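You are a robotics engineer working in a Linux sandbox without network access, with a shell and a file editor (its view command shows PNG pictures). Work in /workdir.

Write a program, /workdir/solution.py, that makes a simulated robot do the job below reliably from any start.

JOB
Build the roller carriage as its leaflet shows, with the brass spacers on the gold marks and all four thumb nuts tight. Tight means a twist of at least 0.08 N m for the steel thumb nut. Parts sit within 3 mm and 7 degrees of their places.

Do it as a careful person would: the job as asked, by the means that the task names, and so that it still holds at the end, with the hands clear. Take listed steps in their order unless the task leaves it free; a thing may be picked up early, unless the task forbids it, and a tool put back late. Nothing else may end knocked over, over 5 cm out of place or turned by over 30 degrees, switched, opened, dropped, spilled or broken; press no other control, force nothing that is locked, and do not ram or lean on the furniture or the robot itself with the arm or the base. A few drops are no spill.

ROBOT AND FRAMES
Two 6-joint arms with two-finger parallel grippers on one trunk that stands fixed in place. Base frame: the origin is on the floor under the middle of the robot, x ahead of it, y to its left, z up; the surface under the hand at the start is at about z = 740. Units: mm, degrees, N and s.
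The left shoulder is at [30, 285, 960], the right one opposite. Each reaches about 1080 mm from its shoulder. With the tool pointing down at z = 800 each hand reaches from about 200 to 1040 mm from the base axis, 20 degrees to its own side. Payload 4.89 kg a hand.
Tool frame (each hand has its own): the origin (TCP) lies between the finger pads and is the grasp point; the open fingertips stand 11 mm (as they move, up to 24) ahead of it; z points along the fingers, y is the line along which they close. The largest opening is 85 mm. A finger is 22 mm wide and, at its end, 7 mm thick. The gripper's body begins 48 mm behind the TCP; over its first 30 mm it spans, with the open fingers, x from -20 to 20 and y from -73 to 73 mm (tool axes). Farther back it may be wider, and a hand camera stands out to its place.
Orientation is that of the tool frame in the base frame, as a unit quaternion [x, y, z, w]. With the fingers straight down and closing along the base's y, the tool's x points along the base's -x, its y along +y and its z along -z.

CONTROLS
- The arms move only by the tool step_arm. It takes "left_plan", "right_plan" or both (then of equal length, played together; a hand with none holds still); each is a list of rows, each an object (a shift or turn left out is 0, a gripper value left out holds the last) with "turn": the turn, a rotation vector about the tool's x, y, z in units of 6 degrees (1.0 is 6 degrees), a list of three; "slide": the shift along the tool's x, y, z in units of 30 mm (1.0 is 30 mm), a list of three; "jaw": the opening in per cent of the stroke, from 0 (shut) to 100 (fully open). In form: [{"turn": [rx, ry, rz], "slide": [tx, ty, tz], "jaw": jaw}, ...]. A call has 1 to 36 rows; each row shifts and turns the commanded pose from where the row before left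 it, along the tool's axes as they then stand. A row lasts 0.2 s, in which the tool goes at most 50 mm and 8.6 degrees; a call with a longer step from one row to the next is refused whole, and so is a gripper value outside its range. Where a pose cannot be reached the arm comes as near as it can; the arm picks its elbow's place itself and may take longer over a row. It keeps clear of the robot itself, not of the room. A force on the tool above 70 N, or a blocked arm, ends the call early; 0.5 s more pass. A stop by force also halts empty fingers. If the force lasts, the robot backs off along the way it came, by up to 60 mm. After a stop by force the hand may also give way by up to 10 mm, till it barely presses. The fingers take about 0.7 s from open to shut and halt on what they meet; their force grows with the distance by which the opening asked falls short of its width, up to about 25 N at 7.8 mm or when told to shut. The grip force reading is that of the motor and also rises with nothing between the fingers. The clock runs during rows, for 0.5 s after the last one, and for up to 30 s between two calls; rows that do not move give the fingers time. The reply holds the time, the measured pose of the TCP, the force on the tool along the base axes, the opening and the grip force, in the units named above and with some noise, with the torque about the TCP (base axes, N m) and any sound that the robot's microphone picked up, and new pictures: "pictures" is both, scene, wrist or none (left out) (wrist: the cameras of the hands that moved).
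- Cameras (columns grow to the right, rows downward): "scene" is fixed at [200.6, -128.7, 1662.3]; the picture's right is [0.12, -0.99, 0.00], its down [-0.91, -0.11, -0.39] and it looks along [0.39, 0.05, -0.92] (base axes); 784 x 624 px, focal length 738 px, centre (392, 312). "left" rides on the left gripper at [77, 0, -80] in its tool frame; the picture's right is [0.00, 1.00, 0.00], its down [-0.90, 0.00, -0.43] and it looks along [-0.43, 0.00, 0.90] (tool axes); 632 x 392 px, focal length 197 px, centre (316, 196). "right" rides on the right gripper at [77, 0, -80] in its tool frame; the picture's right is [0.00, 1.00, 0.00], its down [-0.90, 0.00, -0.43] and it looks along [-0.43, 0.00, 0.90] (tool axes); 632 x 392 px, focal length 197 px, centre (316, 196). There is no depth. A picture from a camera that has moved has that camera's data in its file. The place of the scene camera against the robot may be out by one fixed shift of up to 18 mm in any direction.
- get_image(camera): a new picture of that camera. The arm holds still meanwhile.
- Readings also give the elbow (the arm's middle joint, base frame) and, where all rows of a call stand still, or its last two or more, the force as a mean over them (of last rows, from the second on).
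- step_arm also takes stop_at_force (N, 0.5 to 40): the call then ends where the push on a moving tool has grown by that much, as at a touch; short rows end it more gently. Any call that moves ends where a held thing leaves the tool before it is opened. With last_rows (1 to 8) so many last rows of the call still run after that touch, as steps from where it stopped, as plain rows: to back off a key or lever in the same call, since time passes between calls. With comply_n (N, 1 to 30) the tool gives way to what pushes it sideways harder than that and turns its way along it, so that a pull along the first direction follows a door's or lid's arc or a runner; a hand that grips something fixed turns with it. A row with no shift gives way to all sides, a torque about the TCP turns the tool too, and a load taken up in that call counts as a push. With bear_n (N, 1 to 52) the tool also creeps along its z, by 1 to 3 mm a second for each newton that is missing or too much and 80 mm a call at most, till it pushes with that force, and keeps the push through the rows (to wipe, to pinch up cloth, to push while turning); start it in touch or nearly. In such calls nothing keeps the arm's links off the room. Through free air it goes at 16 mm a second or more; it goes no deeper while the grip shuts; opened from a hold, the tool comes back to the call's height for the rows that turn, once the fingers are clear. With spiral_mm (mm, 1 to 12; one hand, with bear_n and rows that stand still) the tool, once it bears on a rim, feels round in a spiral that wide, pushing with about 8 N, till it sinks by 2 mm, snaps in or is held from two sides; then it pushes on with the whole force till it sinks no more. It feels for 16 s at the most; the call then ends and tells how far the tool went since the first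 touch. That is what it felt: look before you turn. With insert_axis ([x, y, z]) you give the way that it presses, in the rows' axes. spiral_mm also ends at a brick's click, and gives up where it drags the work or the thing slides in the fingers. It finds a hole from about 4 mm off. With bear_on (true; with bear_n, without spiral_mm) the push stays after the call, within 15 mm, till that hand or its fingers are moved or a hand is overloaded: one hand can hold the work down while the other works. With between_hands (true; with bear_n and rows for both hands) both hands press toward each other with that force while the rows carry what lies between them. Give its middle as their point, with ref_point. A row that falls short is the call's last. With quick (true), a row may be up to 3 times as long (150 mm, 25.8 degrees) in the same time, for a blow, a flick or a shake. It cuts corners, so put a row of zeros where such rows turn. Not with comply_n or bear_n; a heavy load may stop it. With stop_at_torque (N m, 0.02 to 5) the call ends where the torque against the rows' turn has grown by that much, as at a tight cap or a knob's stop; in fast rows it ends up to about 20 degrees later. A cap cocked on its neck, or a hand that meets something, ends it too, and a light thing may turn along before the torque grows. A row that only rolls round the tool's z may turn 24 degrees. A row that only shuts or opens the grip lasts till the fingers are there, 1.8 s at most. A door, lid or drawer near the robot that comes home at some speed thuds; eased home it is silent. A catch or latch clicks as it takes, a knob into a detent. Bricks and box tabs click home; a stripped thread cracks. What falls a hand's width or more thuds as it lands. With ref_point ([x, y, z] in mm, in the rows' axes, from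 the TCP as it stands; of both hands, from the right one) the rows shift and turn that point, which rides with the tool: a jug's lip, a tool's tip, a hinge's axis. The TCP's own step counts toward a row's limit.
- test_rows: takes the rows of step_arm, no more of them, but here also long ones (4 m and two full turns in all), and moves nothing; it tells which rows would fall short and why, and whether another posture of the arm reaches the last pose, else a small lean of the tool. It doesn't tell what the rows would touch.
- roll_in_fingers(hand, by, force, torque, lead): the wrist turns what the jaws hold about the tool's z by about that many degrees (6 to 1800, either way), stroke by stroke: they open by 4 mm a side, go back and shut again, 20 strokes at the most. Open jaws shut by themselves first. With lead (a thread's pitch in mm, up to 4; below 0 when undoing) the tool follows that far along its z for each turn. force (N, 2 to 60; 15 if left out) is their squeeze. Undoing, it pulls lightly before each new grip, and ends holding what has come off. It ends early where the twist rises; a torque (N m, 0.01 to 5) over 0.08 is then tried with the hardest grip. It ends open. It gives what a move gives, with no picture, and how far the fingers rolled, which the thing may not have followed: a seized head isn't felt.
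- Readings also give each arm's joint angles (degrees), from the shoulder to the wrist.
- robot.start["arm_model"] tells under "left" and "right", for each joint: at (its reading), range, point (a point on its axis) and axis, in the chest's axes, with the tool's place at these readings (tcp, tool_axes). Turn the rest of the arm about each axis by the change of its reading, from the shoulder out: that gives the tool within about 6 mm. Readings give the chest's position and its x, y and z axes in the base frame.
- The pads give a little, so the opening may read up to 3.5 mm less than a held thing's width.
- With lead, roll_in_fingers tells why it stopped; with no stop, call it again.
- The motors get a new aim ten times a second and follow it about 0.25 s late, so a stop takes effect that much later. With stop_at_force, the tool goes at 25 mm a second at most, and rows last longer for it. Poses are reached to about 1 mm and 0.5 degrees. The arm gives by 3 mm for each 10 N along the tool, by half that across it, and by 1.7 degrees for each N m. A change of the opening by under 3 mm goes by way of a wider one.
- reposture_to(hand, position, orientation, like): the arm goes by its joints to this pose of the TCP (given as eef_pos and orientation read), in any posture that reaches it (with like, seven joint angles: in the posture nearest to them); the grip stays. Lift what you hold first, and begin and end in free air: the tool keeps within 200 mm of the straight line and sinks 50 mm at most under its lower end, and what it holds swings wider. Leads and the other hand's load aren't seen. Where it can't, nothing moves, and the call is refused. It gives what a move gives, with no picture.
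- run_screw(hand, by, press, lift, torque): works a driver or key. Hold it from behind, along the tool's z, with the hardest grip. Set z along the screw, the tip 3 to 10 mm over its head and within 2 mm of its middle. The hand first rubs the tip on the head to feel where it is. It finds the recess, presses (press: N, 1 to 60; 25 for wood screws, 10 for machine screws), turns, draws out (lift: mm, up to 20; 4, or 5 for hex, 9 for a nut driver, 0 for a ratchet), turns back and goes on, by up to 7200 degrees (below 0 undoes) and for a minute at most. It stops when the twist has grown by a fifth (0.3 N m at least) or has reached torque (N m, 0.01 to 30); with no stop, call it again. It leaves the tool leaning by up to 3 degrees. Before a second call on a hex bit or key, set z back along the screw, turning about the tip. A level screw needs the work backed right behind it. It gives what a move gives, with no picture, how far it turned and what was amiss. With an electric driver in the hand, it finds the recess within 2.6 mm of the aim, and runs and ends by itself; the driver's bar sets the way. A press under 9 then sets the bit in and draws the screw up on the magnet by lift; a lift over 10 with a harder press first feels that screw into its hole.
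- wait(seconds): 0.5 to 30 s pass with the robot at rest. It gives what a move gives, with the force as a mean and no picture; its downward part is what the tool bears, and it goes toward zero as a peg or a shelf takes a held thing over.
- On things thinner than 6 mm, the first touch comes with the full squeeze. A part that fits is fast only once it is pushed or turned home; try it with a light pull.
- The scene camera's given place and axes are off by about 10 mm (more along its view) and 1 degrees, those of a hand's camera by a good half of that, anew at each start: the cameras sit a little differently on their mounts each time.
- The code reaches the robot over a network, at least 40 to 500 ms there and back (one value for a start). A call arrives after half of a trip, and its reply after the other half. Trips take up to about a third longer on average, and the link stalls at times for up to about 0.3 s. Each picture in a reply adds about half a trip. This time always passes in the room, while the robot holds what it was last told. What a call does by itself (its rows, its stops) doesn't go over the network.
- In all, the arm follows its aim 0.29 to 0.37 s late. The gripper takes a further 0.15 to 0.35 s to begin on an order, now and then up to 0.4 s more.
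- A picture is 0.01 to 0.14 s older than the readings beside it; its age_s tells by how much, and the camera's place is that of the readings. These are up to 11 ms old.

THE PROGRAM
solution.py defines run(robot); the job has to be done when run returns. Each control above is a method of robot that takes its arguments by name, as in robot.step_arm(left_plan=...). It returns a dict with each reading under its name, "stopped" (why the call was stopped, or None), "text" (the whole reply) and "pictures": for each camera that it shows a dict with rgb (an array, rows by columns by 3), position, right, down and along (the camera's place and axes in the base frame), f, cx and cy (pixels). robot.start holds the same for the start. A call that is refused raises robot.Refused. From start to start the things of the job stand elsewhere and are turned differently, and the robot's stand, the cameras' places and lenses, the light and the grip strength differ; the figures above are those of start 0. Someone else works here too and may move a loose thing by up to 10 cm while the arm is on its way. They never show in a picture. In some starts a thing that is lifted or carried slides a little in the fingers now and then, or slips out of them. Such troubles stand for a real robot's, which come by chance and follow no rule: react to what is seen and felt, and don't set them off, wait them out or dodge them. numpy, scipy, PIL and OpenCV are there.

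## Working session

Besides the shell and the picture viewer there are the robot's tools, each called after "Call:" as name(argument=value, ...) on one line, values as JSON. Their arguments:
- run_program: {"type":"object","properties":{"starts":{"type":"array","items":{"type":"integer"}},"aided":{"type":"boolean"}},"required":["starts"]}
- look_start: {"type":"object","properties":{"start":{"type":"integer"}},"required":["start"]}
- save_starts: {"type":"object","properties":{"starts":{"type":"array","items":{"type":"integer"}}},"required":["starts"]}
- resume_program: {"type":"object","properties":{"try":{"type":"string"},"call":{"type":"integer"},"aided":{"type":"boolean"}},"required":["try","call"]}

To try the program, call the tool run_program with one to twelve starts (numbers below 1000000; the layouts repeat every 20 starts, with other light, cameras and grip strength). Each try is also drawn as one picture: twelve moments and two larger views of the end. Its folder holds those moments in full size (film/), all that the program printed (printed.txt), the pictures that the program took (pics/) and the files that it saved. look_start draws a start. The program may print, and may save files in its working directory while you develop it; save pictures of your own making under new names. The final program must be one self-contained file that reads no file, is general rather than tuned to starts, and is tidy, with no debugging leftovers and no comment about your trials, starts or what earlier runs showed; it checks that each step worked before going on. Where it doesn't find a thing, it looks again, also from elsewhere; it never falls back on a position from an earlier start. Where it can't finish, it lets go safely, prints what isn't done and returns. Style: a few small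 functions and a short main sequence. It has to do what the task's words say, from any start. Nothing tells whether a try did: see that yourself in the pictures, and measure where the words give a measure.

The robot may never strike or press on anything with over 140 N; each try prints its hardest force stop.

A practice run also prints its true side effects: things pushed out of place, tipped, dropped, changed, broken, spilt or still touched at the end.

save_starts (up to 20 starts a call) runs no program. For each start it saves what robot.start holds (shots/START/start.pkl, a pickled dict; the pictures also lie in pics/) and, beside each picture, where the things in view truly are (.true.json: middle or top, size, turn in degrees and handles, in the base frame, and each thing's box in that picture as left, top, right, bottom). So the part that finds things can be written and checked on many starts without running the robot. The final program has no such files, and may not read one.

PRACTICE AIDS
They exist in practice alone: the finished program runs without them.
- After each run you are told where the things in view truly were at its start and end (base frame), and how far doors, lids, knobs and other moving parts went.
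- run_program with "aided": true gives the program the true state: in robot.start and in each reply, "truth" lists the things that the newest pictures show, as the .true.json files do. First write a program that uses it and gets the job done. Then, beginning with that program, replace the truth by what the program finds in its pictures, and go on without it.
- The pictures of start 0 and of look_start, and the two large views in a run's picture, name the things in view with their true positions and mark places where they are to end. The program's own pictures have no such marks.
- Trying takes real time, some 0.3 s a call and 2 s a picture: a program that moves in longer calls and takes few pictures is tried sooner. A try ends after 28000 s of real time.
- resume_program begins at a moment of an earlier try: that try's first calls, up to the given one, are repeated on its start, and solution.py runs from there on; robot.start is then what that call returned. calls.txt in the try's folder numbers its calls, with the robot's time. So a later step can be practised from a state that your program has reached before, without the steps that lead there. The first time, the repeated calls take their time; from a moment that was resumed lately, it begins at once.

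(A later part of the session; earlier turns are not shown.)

```bash
cd /workdir && wc -l dev/vision.py dev/motion.py dev/job.py && cat dev/vision.py
```

```text
  402 dev/vision.py
  149 dev/motion.py
  457 dev/job.py
 1008 total
from contextlib import suppress
from dataclasses import dataclass, replace

import cv2
import numpy as np
from scipy import ndimage
from scipy.linalg import eigvalsh
from scipy.optimize import least_squares
from scipy.spatial.transform import Rotation

# ---------------------------------------------------------------- the kit (mm, degrees)

NOMINAL_BENCH_Z = 740.0
PLATE_HALF = np.array([58.0, 62.0])
PLATE_THICKNESS = 10.0
STUDS = np.array([[-34.0, -40.0], [-34.0, 40.0], [34.0, -40.0], [34.0, 40.0]])  # plain pair, then gold pair
STUD_TOP = 60.0
GOLD_RADIUS = 13.0
UP = np.array([0.0, 0.0, 1.0])
LIGHT, GREEN = (0.3, 0.5, 0.2), (-1.4, 2.0, -0.6)


def heading(degrees):
    """Level unit vector(s) at that angle from the base's x."""
    angle = np.radians(degrees)
    return np.stack([np.cos(angle), np.sin(angle)], axis=-1)


def turned(xy, degrees):
    c, s = heading(degrees)
    return np.asarray(xy) @ np.array([[c, s], [-s, c]])


def bearing(xy):
    return np.degrees(np.arctan2(xy[1], xy[0]))


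def wrapped(degrees, period=360.0):
    return (degrees + period / 2) % period - period / 2


def raised(xy, z):
    """Level coordinates with a height added."""
    xy = np.asarray(xy, float)
    return np.concatenate([xy, np.broadcast_to(z, xy.shape[:-1])[..., None]], axis=-1)


def distance(a, b):
    return np.linalg.norm(np.asarray(a)[..., :2] - np.asarray(b)[..., :2], axis=-1)


@dataclass
class Edge:
    """A closed edge, depth under a top face. rising: the mix of red, green and blue that grows outward, if known."""
    points: np.ndarray
    normals: np.ndarray
    rising: tuple = None
    depth: float = 0.0


def circle(radius, centre=(0.0, 0.0), **traits):
    normals = heading(np.linspace(0, 360, int(12 + 4 * radius), endpoint=False))
    return Edge(centre + radius * normals, normals, **traits)


def polygon(apothems, half_sides, **traits):
    points, normals = [], []
    for k, (apothem, half) in enumerate(zip(apothems, half_sides)):
        angle = 360 * k / len(apothems)
        along = np.linspace(-0.85 * half, 0.85 * half, int(5 + half / 2))
        points.append(apothem * heading(angle) + np.outer(along, heading(angle + 90)))
        normals.append(np.tile(heading(angle), (len(along), 1)))
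    return Edge(np.vstack(points), np.vstack(normals), **traits)


@dataclass(eq=False)
class Kind:
    name: str
    width: float     # between the fingers
    height: float
    radius: float    # of the circle around it
    symmetry: float  # the least turn that maps it on itself; 0 if it is round
    edges: list      # the outline last
    turns: int = 0   # quarter turns that it takes to stand it up


BORE = circle(4.2, rising=LIGHT)
ROUND = Kind("round spacer", 16.2, 12, 8, 0, [BORE, circle(7.9)])
BRASS = Kind("brass spacer", 17, 12, 10, 60, [BORE, polygon([8.4] * 6, [4.4] * 6)])
ROLLER = Kind("guide roller", 31.7, 12, 16, 0, [BORE, circle(9.0), circle(16.1, depth=2.5)])
BAR = Kind("bridge bar", 22, 9, 53, 180,
           [circle(4.4, (0, y), rising=LIGHT) for y in (-40, 40)] + [polygon([11, 52] * 2, [52, 11] * 2)])
NUT = Kind("thumb nut", 19.7, 14, 10, 0, [circle(3.1, rising=LIGHT), circle(9.7)])
UPTURNED_NUT = replace(NUT, edges=[circle(3.3, rising=LIGHT), circle(5.8), circle(9.7, depth=4.5)], turns=2)
KINDS = (ROUND, BRASS, ROLLER, BAR, NUT, UPTURNED_NUT)
PLATE_RIM = polygon(np.tile(PLATE_HALF, 2), np.tile(PLATE_HALF[::-1], 2), rising=GREEN, depth=1.0)
GOLD_MARKS = [circle(GOLD_RADIUS, stud) for stud in STUDS[2:]]


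# ---------------------------------------------------------------- seeing

BENCH_RGB = np.array([95.0, 122.0, 107.0])
REACHES = (10, 6, 3, 1.8, 1.2)  # how far from its supposed place the plate's rim is sought, round by round
OPPONENT = np.array([[0.3, -1.5, 0.0], [0.5, 1.5, 1.0], [0.2, 0.0, -1.0]])


def greenness(rgb):
    """About 1 on the bench, lit or shaded, 0 on grey things and below 0 on warm ones."""
    return (rgb[..., 1] - 0.7 * rgb[..., 0] - 0.3 * rgb[..., 2]) / (rgb.sum(-1) + 10) / 0.07


def warmth(rgb):
    """About 0 on grey things, 0.3 on gold and 0.5 on orange."""
    return (rgb[..., 0] - rgb[..., 2]) / (rgb.sum(-1) + 10)


def is_bench(rgb):
    return (greenness(rgb) > 0.45) & (warmth(rgb) < 0.08)


def is_plate(rgb):
    return ~is_bench(rgb) & (warmth(rgb) < 0.1) & (rgb[..., 1] > 0) & (rgb[..., 1] < BENCH_RGB[1])


def is_orange(rgb):
    return greenness(rgb) < -1


def is_brassy(rgb):
    return (warmth(rgb) > 0.06) & ~is_orange(rgb)


def is_grey(rgb):
    return (warmth(rgb) <= 0.06) & ~is_bench(rgb)


def white_balanced(rgb):
    """The picture scaled so that the green bench has its usual colour."""
    rgb = rgb.astype(np.float32)
    soft = cv2.blur(rgb, (5, 5))[::4, ::4].reshape(-1, 3)
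    soft = soft[(warmth(soft) < 0.1) & (soft[:, 1] > 35)]
    green = greenness(soft)
    bench = soft[green >= np.percentile(green, 95) - 0.35]
    return rgb * (BENCH_RGB / np.median(bench, axis=0)).astype(np.float32)


class View:
    """A hand picture with the camera's pose. mount: its shift from the TCP and its twist, in its own axes."""

    def __init__(self, picture, tcp, mount):
        self.rgb = white_balanced(picture["rgb"])
        self.focal = picture["f"]
        self.centre = np.array([picture["cx"], picture["cy"]]) - 0.5
        self.stated_axes = np.array([picture["right"], picture["down"], picture["along"]]).T
        self.tcp = np.array(tcp, float)
        self.remount(np.r_[(picture["position"] - self.tcp) @ self.stated_axes, 0, 0, 0] if mount is None else mount)

    def remount(self, mount):
        self.mount = mount
        self.eye = self.tcp + self.stated_axes @ mount[:3]
        self.axes = self.stated_axes @ Rotation.from_rotvec(mount[3:], degrees=True).as_matrix()

    def pixels(self, points):
        local = (points - self.eye) @ self.axes
        return self.centre + self.focal * local[..., :2] / np.maximum(local[..., 2:], 1e-3)

    def on_plane(self, pixels, z):
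        rays = raised((pixels - self.centre) / self.focal, 1.0) @ self.axes.T
        return self.eye[:2] + rays[..., :2] * ((z - self.eye[2]) / rays[..., 2])[..., None]

    def colours(self, points):
        """The colours seen at a list or grid of points; black outside the picture."""
        uv = np.clip(self.pixels(points), -9, 9999).astype(np.float32).reshape(len(points), -1, 2)
        return cv2.remap(self.rgb, uv, None, cv2.INTER_CUBIC).clip(0).reshape(points.shape)

    def shows_well(self, points):
        """Which points are near, well inside the picture and clear of the fingers."""
        u, v = (self.pixels(points) - self.centre).T
        return (abs(u) < 230) & (v > -165) & (v < 10) & (distance(points, self.eye) < 220)

    def from_above(self, centre, z, half, cell):
        """A square of the level plane at z, redrawn as a map: its colours and their coordinates."""
        steps = np.arange(-half, half + cell / 2, cell)
        xy = np.stack(np.meshgrid(centre[0] + steps, centre[1] + steps), axis=-1)
        return self.colours(raised(xy, z)), xy


def trace(view, points, normals, reach, rising):
    """How far along each normal the picture's edge lies from its point; NaN where there is none."""
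    cell = 0.1 if reach < 3 else 0.3
    steps = np.arange(-reach - 8 * cell, reach + 8.5 * cell, cell)
    rgb = view.colours(points[:, None] + raised(normals, 0.0)[:, None] * steps[:, None])
    tones = (rgb @ rising).clip(10) if rising else rgb @ OPPONENT
    slope = ndimage.gaussian_filter1d(tones, 3, axis=1, order=1)[:, 8:-8] / cell
    strength = slope if rising else np.linalg.norm(slope, axis=2)
    peak = strength.argmax(axis=1)
    clear = (peak > 0) & (peak < strength.shape[1] - 1) & (strength.max(axis=1) > 4) & (rgb.sum(2).min(1) > 0)
    gaps = steps[8:-8][peak]
    if rising is GREEN:
        clear &= is_plate(view.colours(points + raised(normals * (gaps[:, None] - 2.5), 0.0)))
    return np.where(clear, gaps, np.nan)


def placed(edge, view, xy, yaw, z):
    """The edge's points and normals in the base frame. Of the plate, it is the outline as the camera sees it."""
    points, normals = xy + turned(edge.points, yaw), turned(edge.normals, yaw)
    depth = edge.depth
    if edge is PLATE_RIM:
        depth = np.where(((view.eye[:2] - points) * normals).sum(1) > 0, PLATE_THICKNESS - depth, depth)
    return raised(points, z - depth), normals


@dataclass(eq=False)
class Sighting:
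    xy: np.ndarray
    yaw: float
    support: float      # the share of its edges seen where they should be, in the direction where it is least
    growth: np.ndarray  # by how much each edge looks wider than it should
    kind: Kind = None


def fit(view, edges, xy, yaw, z, reaches=(1.8, 1.2, 1.0), firmness=2.0):
    """Shift and turn a top face at height z till its edges lie on those of the picture."""
    xy, growth = np.array(xy, float), np.zeros(len(edges))
    for reach in reaches:
        rows, gaps = [], []
        for k, edge in enumerate(edges):
            points, normals = placed(edge, view, xy, yaw, z)
            lever = (turned(points[:, :2] - xy, 90) * normals).sum(1) * np.radians(1)
            rows.append(np.column_stack([normals, lever, np.tile(np.eye(len(edges))[k], (len(points), 1))]))
            points += raised(normals * growth[k], 0.0)
            gaps.append(growth[k] + trace(view, points, normals, reach, edge.rising))
        rows, gaps = np.vstack(rows), np.nan_to_num(np.concatenate(gaps), nan=1e3)
        stiffness, change = np.diag([0.1, 0.1, 1e-4] + [firmness] * len(edges)), np.zeros(rows.shape[1])
        for scale in np.geomspace(reach, reach / 3, 6):
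            weighted = rows.T / (1 + ((gaps - rows @ change) / scale) ** 2) ** 2
            change = np.linalg.solve(weighted @ rows + stiffness, weighted @ gaps)
        xy, yaw, growth = xy + change[:2], yaw + change[2], change[3:]
    pixel = np.linalg.norm(view.eye - raised(xy, z)) / view.focal
    agrees, normals = abs(gaps - rows @ change) < 0.25 + 0.25 * pixel, rows[:, :2]
    support = eigvalsh(normals[agrees].T @ normals[agrees], normals.T @ normals)[0]
    return Sighting(xy, yaw, support, growth)


def fit_plate(view, xy, yaw, bench_z, reaches=REACHES, firmness=1e3):
    return fit(view, [PLATE_RIM], xy, yaw, bench_z + PLATE_THICKNESS, reaches, firmness)


def spot_plate(view, bench_z):
    """The picture's best likeness of a plate with bench all round it: how good it is, its middle, a side's yaw."""
    rgb, xy = view.from_above(view.tcp, bench_z + PLATE_THICKNESS, 450, 3)
    bench = is_bench(rgb).astype(np.float32)
    body = (is_plate(rgb) | is_orange(rgb)).astype(np.float32)
    window = xy[:67, :67] - xy[33, 33]
    guesses = []
    for yaw in range(0, 90, 5):
        out = abs(turned(window, -yaw)).max(-1) - PLATE_HALF.mean()
        inside, around = out < -4, (out > 4) & (out < 14)
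        score = cv2.filter2D(body, -1, inside / inside.sum()) * cv2.filter2D(bench, -1, around / around.sum())
        guesses.append((score.max(), xy.reshape(-1, 2)[score.argmax()], yaw))
    return max(guesses, key=lambda guess: guess[0])


def find_plate(view, bench_z, former=None):
    """The plate in a close picture, or None. Its yaw points to the gold marks, or follows a former sighting's."""
    _, middle, yaw = spot_plate(view, bench_z)
    plate = max((fit_plate(view, middle, yaw + turn, bench_z, firmness=2) for turn in (0, 90)),
                key=lambda seen: seen.support)
    if plate.support < 0.25:
        return None
    if former:
        plate.yaw = former.yaw + wrapped(plate.yaw - former.yaw, 180)
        return plate
    rings = plate.xy + turned(STUDS[:, None] + circle(0.7 * GOLD_RADIUS).points, plate.yaw)
    gold = (warmth(view.colours(raised(rings, bench_z + PLATE_THICKNESS))) > 0.12).reshape(2, -1).mean(1)
    plate.yaw += 180 * (gold[0] > gold[1])
    return plate if abs(gold[0] - gold[1]) > 0.35 else None


def calibrate(views, plate, bench_z):
    """From several views of the plate: the camera's mount, the bench's height, the plate's place and yaw."""
    guess = solution = np.r_[views[0].mount, bench_z, plate.xy, plate.yaw]
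    leeway = np.r_[[8] * 3, [2] * 3, 5, [1e3] * 3]

    def misfit(state, marks):
        gaps = [(state - guess) / leeway * 0.2]
        for view, edge, found, pixels in marks:
            view.remount(state[:6])
            points, normals = placed(edge, view, state[7:9], state[9], state[6] + PLATE_THICKNESS)
            seen = view.on_plane(pixels, points[found, 2])
            gaps.append(((seen - points[found, :2]) * normals[found]).sum(1))
        return np.concatenate(gaps)

    for reaches in ((20, 12, 7, 4), (3, 1.5), (1.5,)):
        marks, top = [], solution[6] + PLATE_THICKNESS
        for view in views:
            view.remount(solution[:6])
            seen = fit_plate(view, solution[7:9], solution[9], solution[6], reaches, firmness=2)
            for edge in [PLATE_RIM] + GOLD_MARKS:
                points, normals = placed(edge, view, seen.xy, seen.yaw, top)
                gaps = trace(view, points, normals, 1.5 * reaches[-1], edge.rising)
                found = ~np.isnan(gaps)
                marks.append((view, edge, found, view.pixels((points + raised(normals * gaps[:, None], 0.0))[found])))
        solution = least_squares(misfit, solution, args=(marks,), loss="cauchy", f_scale=reaches[-1] / 5).x
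    return solution[:6], solution[6], solution[7:9], solution[9]


def edge_directions(rgb):
    """The direction of the edge in each cell of a map as a doubled angle (cos, sin), fading where it is plain."""
    tones = cv2.GaussianBlur(np.log(rgb + 20) @ OPPONENT.astype(np.float32), (0, 0), 0.7)
    down, across = np.gradient(tones, axis=(0, 1))
    slope = across + 1j * down
    return (slope ** 2).sum(2) / ((abs(slope) ** 2).sum(2) + 0.04 ** 2)


def likeness(directions, edges, yaw):
    """How well the edges, turned by yaw, agree with the map's around each of its millimetre cells."""
    points = turned(np.vstack([edge.points for edge in edges]), yaw).round().astype(int)
    normals = turned(np.vstack([edge.normals for edge in edges]), yaw) @ [1, 1j]
    half = abs(points).max()
    stencil = np.zeros((2 * half + 1,) * 2, np.complex64)
    np.add.at(stencil, (points[:, 1] + half, points[:, 0] + half), normals ** 2 / len(points))
    return cv2.filter2D(directions.real, -1, stencil.real) + cv2.filter2D(directions.imag, -1, stencil.imag)


def matches(view, kind, centre, half, z):
    """Where, in a square around centre, the picture shows the top of such a part at height z."""
    rgb, xy = view.from_above(centre, z, int(half + kind.radius + 3), 1)
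    directions = edge_directions(rgb)
    yaws = np.arange(0, kind.symmetry or 1, 150 / kind.radius)
    scores = np.array([likeness(directions, kind.edges, yaw) for yaw in yaws])
    best = scores.max(0) * (abs(xy - centre[:2]).max(2) <= half)
    found = []
    for cell in zip(*np.nonzero((best == ndimage.maximum_filter(best, 15)) & (best > 0.42))):
        seen = fit(view, kind.edges, xy[cell], yaws[scores[(slice(None), *cell)].argmax()], z)
        seen.kind = kind
        seen.support = (seen.support + best[cell]) / 2 - 0.3 * (abs(seen.growth) - 0.5).clip(0).sum()
        found.append(seen)
    return found


def looks_right(view, part, top):
    """Whether the part's top has the colour of its kind, and the bench shows beside it."""
    outline = part.kind.edges[-1]
    beside = view.colours(raised(part.xy + turned(outline.points + 3 * outline.normals, part.yaw), top))
    face = np.median(view.colours(raised(part.xy + circle(6).points, top)), axis=0)
    coloured = part.kind is BAR or (is_brassy(face) if part.kind is BRASS else is_grey(face))
    return coloured and is_bench(beside).mean() > 0.25


def find_parts(view, centre, half, bench_z):
    """The parts that lie flat on the bench in a square around centre."""
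    parts = []
    found = [seen for kind in KINDS for seen in matches(view, kind, centre, half, bench_z + kind.height)
             if seen.support > 0.55 and looks_right(view, seen, bench_z + kind.height)]
    for seen in sorted(found, key=lambda seen: -seen.support):
        if all(distance(seen.xy, part.xy) > 14 for part in parts):
            parts.append(seen)
    return parts


@dataclass
class Solid:
    """Something that stands on the bench: its outline and how high it reaches."""
    outline: Edge
    xy: np.ndarray
    yaw: float
    height: float

    def covers(self, xy):
        limits = (self.outline.points * self.outline.normals).sum(1)
        return (turned(xy - self.xy, -self.yaw) @ self.outline.normals.T < limits).all(-1)

    def silhouette(self, view, bench_z, margin):
        rim = self.xy + turned(self.outline.points + margin * self.outline.normals, self.yaw)
        corners = view.pixels(np.vstack([raised(rim, bench_z + min(self.height, 10)), raised(rim, bench_z + self.height)]))
        hull = cv2.convexHull(corners.clip(-9999, 9999).round().astype(np.int32))
        return cv2.fillConvexPoly(np.zeros(view.rgb.shape[:2], np.uint8), hull, 1) > 0


def find_strays(view, kind, plate, known, bench_z):
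    """Patches with the colour and size of such a part in any position, which the known solids don't account for."""
    free = np.ones(view.rgb.shape[:2], bool)
    for solid in known:
        if (solid.outline is BAR.edges[-1]) == (kind is BAR):
            free &= ~solid.silhouette(view, bench_z, 1.5)
    light = view.rgb @ LIGHT
    black = light[plate.silhouette(view, bench_z, -3) & free & is_plate(view.rgb)]
    grey = is_grey(view.rgb) & (light > 1.3 * (np.percentile(black, 80) if len(black) else 45))
    coloured = {BAR: is_orange(view.rgb), BRASS: is_brassy(view.rgb)}.get(kind, grey)
    patches, _ = ndimage.label(ndimage.binary_opening(ndimage.binary_fill_holes(coloured & free), iterations=2))
    strays = []
    for rows, columns in ndimage.value_indices(patches, ignore_value=0).values():
        spread = view.on_plane(np.column_stack([columns, rows]), bench_z + 10)
        xy, sides, yaw = cv2.minAreaRect(spread.astype(np.float32))
        middle = raised(xy, bench_z + 10)
        slant = np.linalg.norm(view.eye - middle) / (view.eye - middle)[2]
        longest = (1.05 * np.hypot(2 * kind.radius, kind.height) + 1) * slant * (1.25 if kind is BAR else 1)
        if view.shows_well(middle) and min(sides) > 8 and 1.2 * kind.radius < max(sides) < longest:
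            yaw += 90 * ((sides[0] < sides[1]) != (kind is BAR))
            strays.append(Sighting(middle[:2], yaw, 0, np.sort(sides), kind))
    return strays
```

```bash
cd /workdir && cat dev/motion.py && cat dev/hooks.py && cat dev/build.py && ls dev
```

```text
from vision import *

# ---------------------------------------------------------------- moving

FINGERTIP = np.array([0.0, 0.0, 24.0])  # from the TCP, in the tool's axes
POINTING_DOWN = Rotation.from_quat([0, 1, 0, 0])
ARM_BASES = {"right": (60.0, -420.0), "left": (60.0, 420.0)}
UPRIGHT_REACH = 885.0  # from an arm's base, with the fingers straight down
WRIST_LENGTH = 280.0
CLEAR_Z = 1076.0  # fingertips above everything on the bench
TOUCH = 5.0  # N
FINGER_ROOM = 16.0  # how much wider than a part the fingers open to take it
EMPTY = 9.0  # fingers closer than this hold no part


class Trouble(Exception):
    """A step didn't work, but may do so when it is begun anew."""


class Failure(Exception):
    """The job can't be finished."""


def pose(xy, z, yaw, lean=0.0, cant=0.0):
    """A hand's pose: the point between its fingertips, its yaw, and how far the fingers point ahead and aside."""
    return np.array([xy[0], xy[1], z, yaw, lean, cant], float)


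def attitude(at):
    return Rotation.from_euler("ZYX", at[3:] * [1, -1, -1], degrees=True) * POINTING_DOWN


def row(start, end):
    """The row of step_arm that leads from one pose to the next."""
    turn = attitude(start).inv() * attitude(end)
    slide = attitude(start).inv().apply(end[:3] - start[:3]) + FINGERTIP - turn.apply(FINGERTIP)
    return {"slide": (slide / 30).round(6).tolist(), "turn": (turn.as_rotvec(degrees=True) / 6).round(6).tolist()}


class Hand:
    """One arm. aim is the pose it was last told, at the pose it measures."""

    def __init__(self, robot, side):
        self.robot, self.side, self.base = robot, side, np.array(ARM_BASES[side])
        self.mount = None
        self.taken_at = None  # the pose in which it took the part that it holds
        self.lost_along = None  # the way on which it has just lost one
        self.read(robot.start)
        self.aim = self.at

    def read(self, reply):
        self.tcp = np.array(reply[f"{self.side}_eef_pos"], float)
        self.opening, self.joints = reply[f"{self.side}_gripper_width"], reply[f"{self.side}_joint angles"]
        rotation = Rotation.from_quat(reply[f"{self.side}_orientation"])
        yaw, lean, cant = (rotation * POINTING_DOWN.inv()).as_euler("ZYX", degrees=True) * [1, -1, -1]
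        tip = self.tcp + rotation.apply(FINGERTIP)
        self.at = pose(tip, tip[2], self.facing(tip) + wrapped(yaw - self.facing(tip)), lean, cant)

    def facing(self, xy):
        """The yaw there at which the wrist is mid-way in its range and the camera is on the robot's side."""
        return bearing(xy[:2] - self.base)

    def homeward(self, xy):
        """A yaw there that heads past the robot on this arm's side, with the camera on the far side."""
        return self.facing(xy) + 135 * np.sign(self.base[1])

    def reaching(self, xy, z, yaw):
        """The pose there, with no more lean than it takes to reach so far."""
        lean = np.degrees(max(distance(xy, self.base) - UPRIGHT_REACH, 0) / WRIST_LENGTH)
        return pose(xy, z, yaw, min(lean / max(heading(yaw - self.facing(xy))[0], 0.5), 25))

    def send(self, rows, goal=None, **options):
        reply = self.robot.step_arm(**{f"{self.side}_plan": rows}, **options)
        self.read(reply)
        if "row's line" in (reply["stopped"] or ""):
            self.aim = pose(self.aim, self.at[2], *self.aim[3:])
        elif reply["stopped"] or "out of reach" in reply["text"]:
            self.aim = self.at
        elif goal is not None:
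            self.aim = goal
        if self.taken_at is not None and self.opening < EMPTY:
            self.lost_along, self.taken_at = np.linspace(self.taken_at[:2], self.at[:2], 12), None
            raise Trouble("the part has slipped out of the fingers")
        return reply

    def settle(self):
        """Give the aim as an absolute pose, so that the errors of relative rows don't add up."""
        rotation = attitude(self.aim)
        self.read(self.robot.reposture_to(hand=self.side, position=(self.aim[:3] - rotation.apply(FINGERTIP)).tolist(),
                                          orientation=rotation.as_quat().tolist(), like=self.joints))

    def move(self, goal, step=45.0, swing=7.5, **stop):
        """Go straight to a pose, by step mm and swing degrees a row. True if the stop asked for ended the move."""
        span = goal - self.aim
        count = int(max(np.linalg.norm(span[:3]) / step, np.linalg.norm(span[3:]) / swing)) + 1
        path = np.linspace(self.aim, goal, count + 1)
        for first in range(1, count + 1, 36):
            leg = [self.aim, *path[first:first + 36]]
            stopped = self.send([row(*pair) for pair in zip(leg, leg[1:])], leg[-1], **stop)["stopped"]
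            if stopped and not stop:
                raise Trouble(stopped)
            if stopped:
                return True
        return False

    def shift(self, z=0.0, yaw=0.0, **options):
        return self.move(self.aim + pose((0, 0), z, yaw), **options)

    def rise_to(self, z, step=20.0):
        if z > self.aim[2] + 2:
            self.shift(z=z - self.aim[2], step=step)

    def travel(self, goal, step=45.0):
        """Go up, across and down to a pose."""
        self.rise_to(goal[2], step)
        if self.aim[2] > goal[2] + 20:
            self.move(pose(goal, self.aim[2], *goal[3:]), step)
        self.move(goal, step)

    def lower_to(self, z, step=2.0):
        """Go straight down; true if it touched something on the way."""
        return self.shift(z=z - self.aim[2], step=step, stop_at_force=TOUCH)

    def open_to(self, width):
        self.send([{"jaw": min(width / 0.85, 100)}])

    def holds(self, kind):
        """Whether the opening is that of such a part; one that lay awry may be held in any direction."""
        if kind in KINDS:
            return -2 < self.opening - kind.width < 3
        return EMPTY < self.opening < np.hypot(kind.width, kind.height) + 3

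    def grip(self, kind):
        self.open_to(0)
        if not self.holds(kind):
            self.release()
            raise Trouble(f"the fingers missed the {kind.name}")
        self.taken_at = pose(self.aim, self.at[2], *self.aim[3:])

    def release(self, room=FINGER_ROOM):
        self.taken_at = None
        self.open_to(self.opening + room)

    def look(self):
        picture = self.send([{}], pictures="wrist")["pictures"][self.side]
        return View(picture, self.tcp, self.mount)

    def park(self):
        self.travel(pose(self.base + (280, 0), CLEAR_Z, 0))


# ================================================================ DEV HOOKS
import pickle as _pk, time as _time, traceback as _tb
np.set_printoptions(suppress=True, precision=2, linewidth=200)
_LOG = open('log.txt', 'w', buffering=1); _VIEWS = []; _S = dict(call=0, t=0, truth=[], t0=_time.time(), depth=0, work=None)
def _say(*a): print(f"[{_S['call']} {_S['t']:.0f}s rt{_time.time()-_S['t0']:.0f}]" + ' ' * _S['depth'], *a, file=_LOG)
def _short(x):
    if isinstance(x, Sighting): return f"<{x.kind.name + '*' * x.kind.turns if x.kind else ''} {x.xy} yaw {x.yaw:.1f} sup {x.support:.2f} gr {x.growth}>"
    if isinstance(x, Kind): return x.name
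    if isinstance(x, Step): return f"{x.kind.name}@{x.place}"
    if isinstance(x, (Workplace, View, Edge)): return ''
    if isinstance(x, Hand): return x.side
    if isinstance(x, (list, tuple)): return '[' + ' '.join(_short(i) for i in x) + ']'
    if isinstance(x, float): return f'{x:.2f}'
    return str(x)
_SEEN = []
def _news(t):
    key = (t['name'], *np.round(np.array(t['centre']) / 5), t.get('tilt'))
    new = key not in _SEEN and t.get('tilt', 0) > 3; _SEEN.append(key)
    if new: _say('    NEW', t)
    return new
_send = Hand.send
_settle = Hand.settle
def _logged_settle(self):
    before = self.at - self.aim; _settle(self); _S['call'] += 1; _say('  . settle', before, self.at - self.aim)
Hand.settle = _logged_settle
_read = Hand.read
def _logged_read(self, r): _S['reply'] = r; _read(self, r)
Hand.read = _logged_read
def _logged_send(self, rows, goal=None, **o):
    try: return _send(self, rows, goal, **o)
    finally: _log_send(self, rows, o)
def _log_send(self, rows, o):
    r = _S['reply']; _S['call'] += 1; _S['t'] = r['time_s']; h = self.side
    what = f"jaw{rows[0]['jaw']*.85:.0f}" if 'jaw' in rows[0] else f'{len(rows)}r'
    _say(f"  . {h[0]} {what} {({k: v for k, v in o.items() if k != 'insert_axis'}) or ''} at {self.at} F {r[h+'_wrist_force']} Mz {r[h+'_moment'][2]} w {self.opening} g {r[h+'_finger_force']} j7 {r[h+'_joint angles'][6]}", (r['stopped'] or '')[11:110], *[l[:140] for l in r['text'].split('\n') if not l.startswith(('left_', 'right_', 'chest', 'time', 'stopped', 'picture')) and 'joints allow' not in l and 'pics/' not in l])
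    if r.get('truth') and ('pictures' in o or self.taken_at is not None):
        _S['truth'] = r['truth']
        _say('    T', [(t['name'].split()[-1][:5], t['centre'], t.get('yaw'), t.get('tilt')) for t in r['truth'] if 'plate' in t['name'] or (distance(t['centre'], self.at) < 25 or _news(t)) and 'box' not in t['name'] and 'leaf' not in t['name']])
    if 'pictures' in o:
        p = r['pictures'][h]
        _VIEWS.append(dict(call=_S['call'], side=h, tcp=self.tcp, at=self.at, mount=self.mount, taken_at=self.taken_at, truth=r.get('truth'), bench_z=_S['work'].bench_z,
                           plate=_S['work'].plate and (_S['work'].plate.xy, _S['work'].plate.yaw), stack=[f.name for f in _tb.extract_stack() if not f.name.startswith('_')][-5:], step=_S.get('step'), mounted=len(_S['work'].mounted), parts=[(KINDS.index(p.kind), p.xy, p.yaw) for p in _S['work'].parts],
                           picture=dict(p, rgb=cv2.imencode('.png', np.asarray(p['rgb']))[1])))
    return r
Hand.send = _logged_send
def _wrap(owner, name, quiet=False):
    f = owner.get(name) if isinstance(owner, dict) else getattr(owner, name, None)
    if f is None: return
    def _g(*a, **k):
        for x in a:
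            if isinstance(x, Step): _S['step'] = (x.kind.name, x.place, x.seat)
            if isinstance(x, Workplace): _S['work'] = x
        if not quiet: _say('>', name, _short(a))
        _S['depth'] += 1
        try: out = f(*a, **k)
        except Exception as e: _say('!', name, repr(e)); raise
        finally: _S['depth'] -= 1
        if out is not None: _say('<', name, _short(out), _short(a[0].plate) if name == 'check_plate' else '')
        return out
    if isinstance(owner, dict): owner[name] = _g
    else: setattr(owner, name, _g)
for _n in 'mount pick line_up slide_on is_seated tighten pick_stray rescue tip_over'.split(): _wrap(globals(), _n)
for _n in 'held_part look_at calibrate find_plate grip_pose free_spot'.split(): _wrap(globals(), _n, True)
for _n in 'locate __init__'.split(): _wrap(Workplace, _n)
for _n in 'check_plate examine strays'.split(): _wrap(Workplace, _n, True)
_run = run
def run(robot):
    try: _run(robot)
    finally: _pk.dump(_VIEWS, open('views.pkl', 'wb')); print(f"calls {_S['call']} rt {_time.time()-_S['t0']:.0f}")
"""usage: build.py [extra dev files...]; without any it writes the clean final file"""
import sys,re
D='/workdir/dev/'
text=''
for n in ['vision','motion','job']:
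    text+=re.sub(r'\Afrom \w+ import \*\n','\n',open(D+n+'.py').read())
for n in sys.argv[1:]: text+=open(D+n+'.py').read()
import symtable,builtins
env={'__name__':'__main__'}; import os,tempfile; os.chdir(tempfile.mkdtemp()); exec(compile(text,'solution.py','exec'),env)
def walk(t):
    for y in t.get_symbols():
        if y.is_global() and y.is_referenced(): yield y.get_name()
    for c in t.get_children(): yield from walk(c)
top=symtable.symtable(text,"s","exec"); used=set(walk(top)); missing=[n for c in top.get_children() for n in walk(c) if n not in env and not hasattr(builtins,n)]
assert not missing, missing
print('unused:',[n for n in env if n not in used and not n.startswith('_') and n!='run'])
open('/workdir/solution.py','w').write(text); print(len(text.splitlines()),'lines')
base.py
build.py
cal0.py
cal1.py
cal2.py
data.py
ev.sh
hooks.py
job.py
job_v1.py
lg.sh
look.py
motion.py
motion_v1.py
t1.py
t10.py
t11.py
t12.py
t13.py
t14.py
t2.py
t3.py
t4.py
t5.py
t6.py
t7.py
t8.py
t9.py
vis0.py
vision.py
vision_old.py
x_motion.py
x_notight.py
x_short.py
x_stats.py
x_tip.py
```

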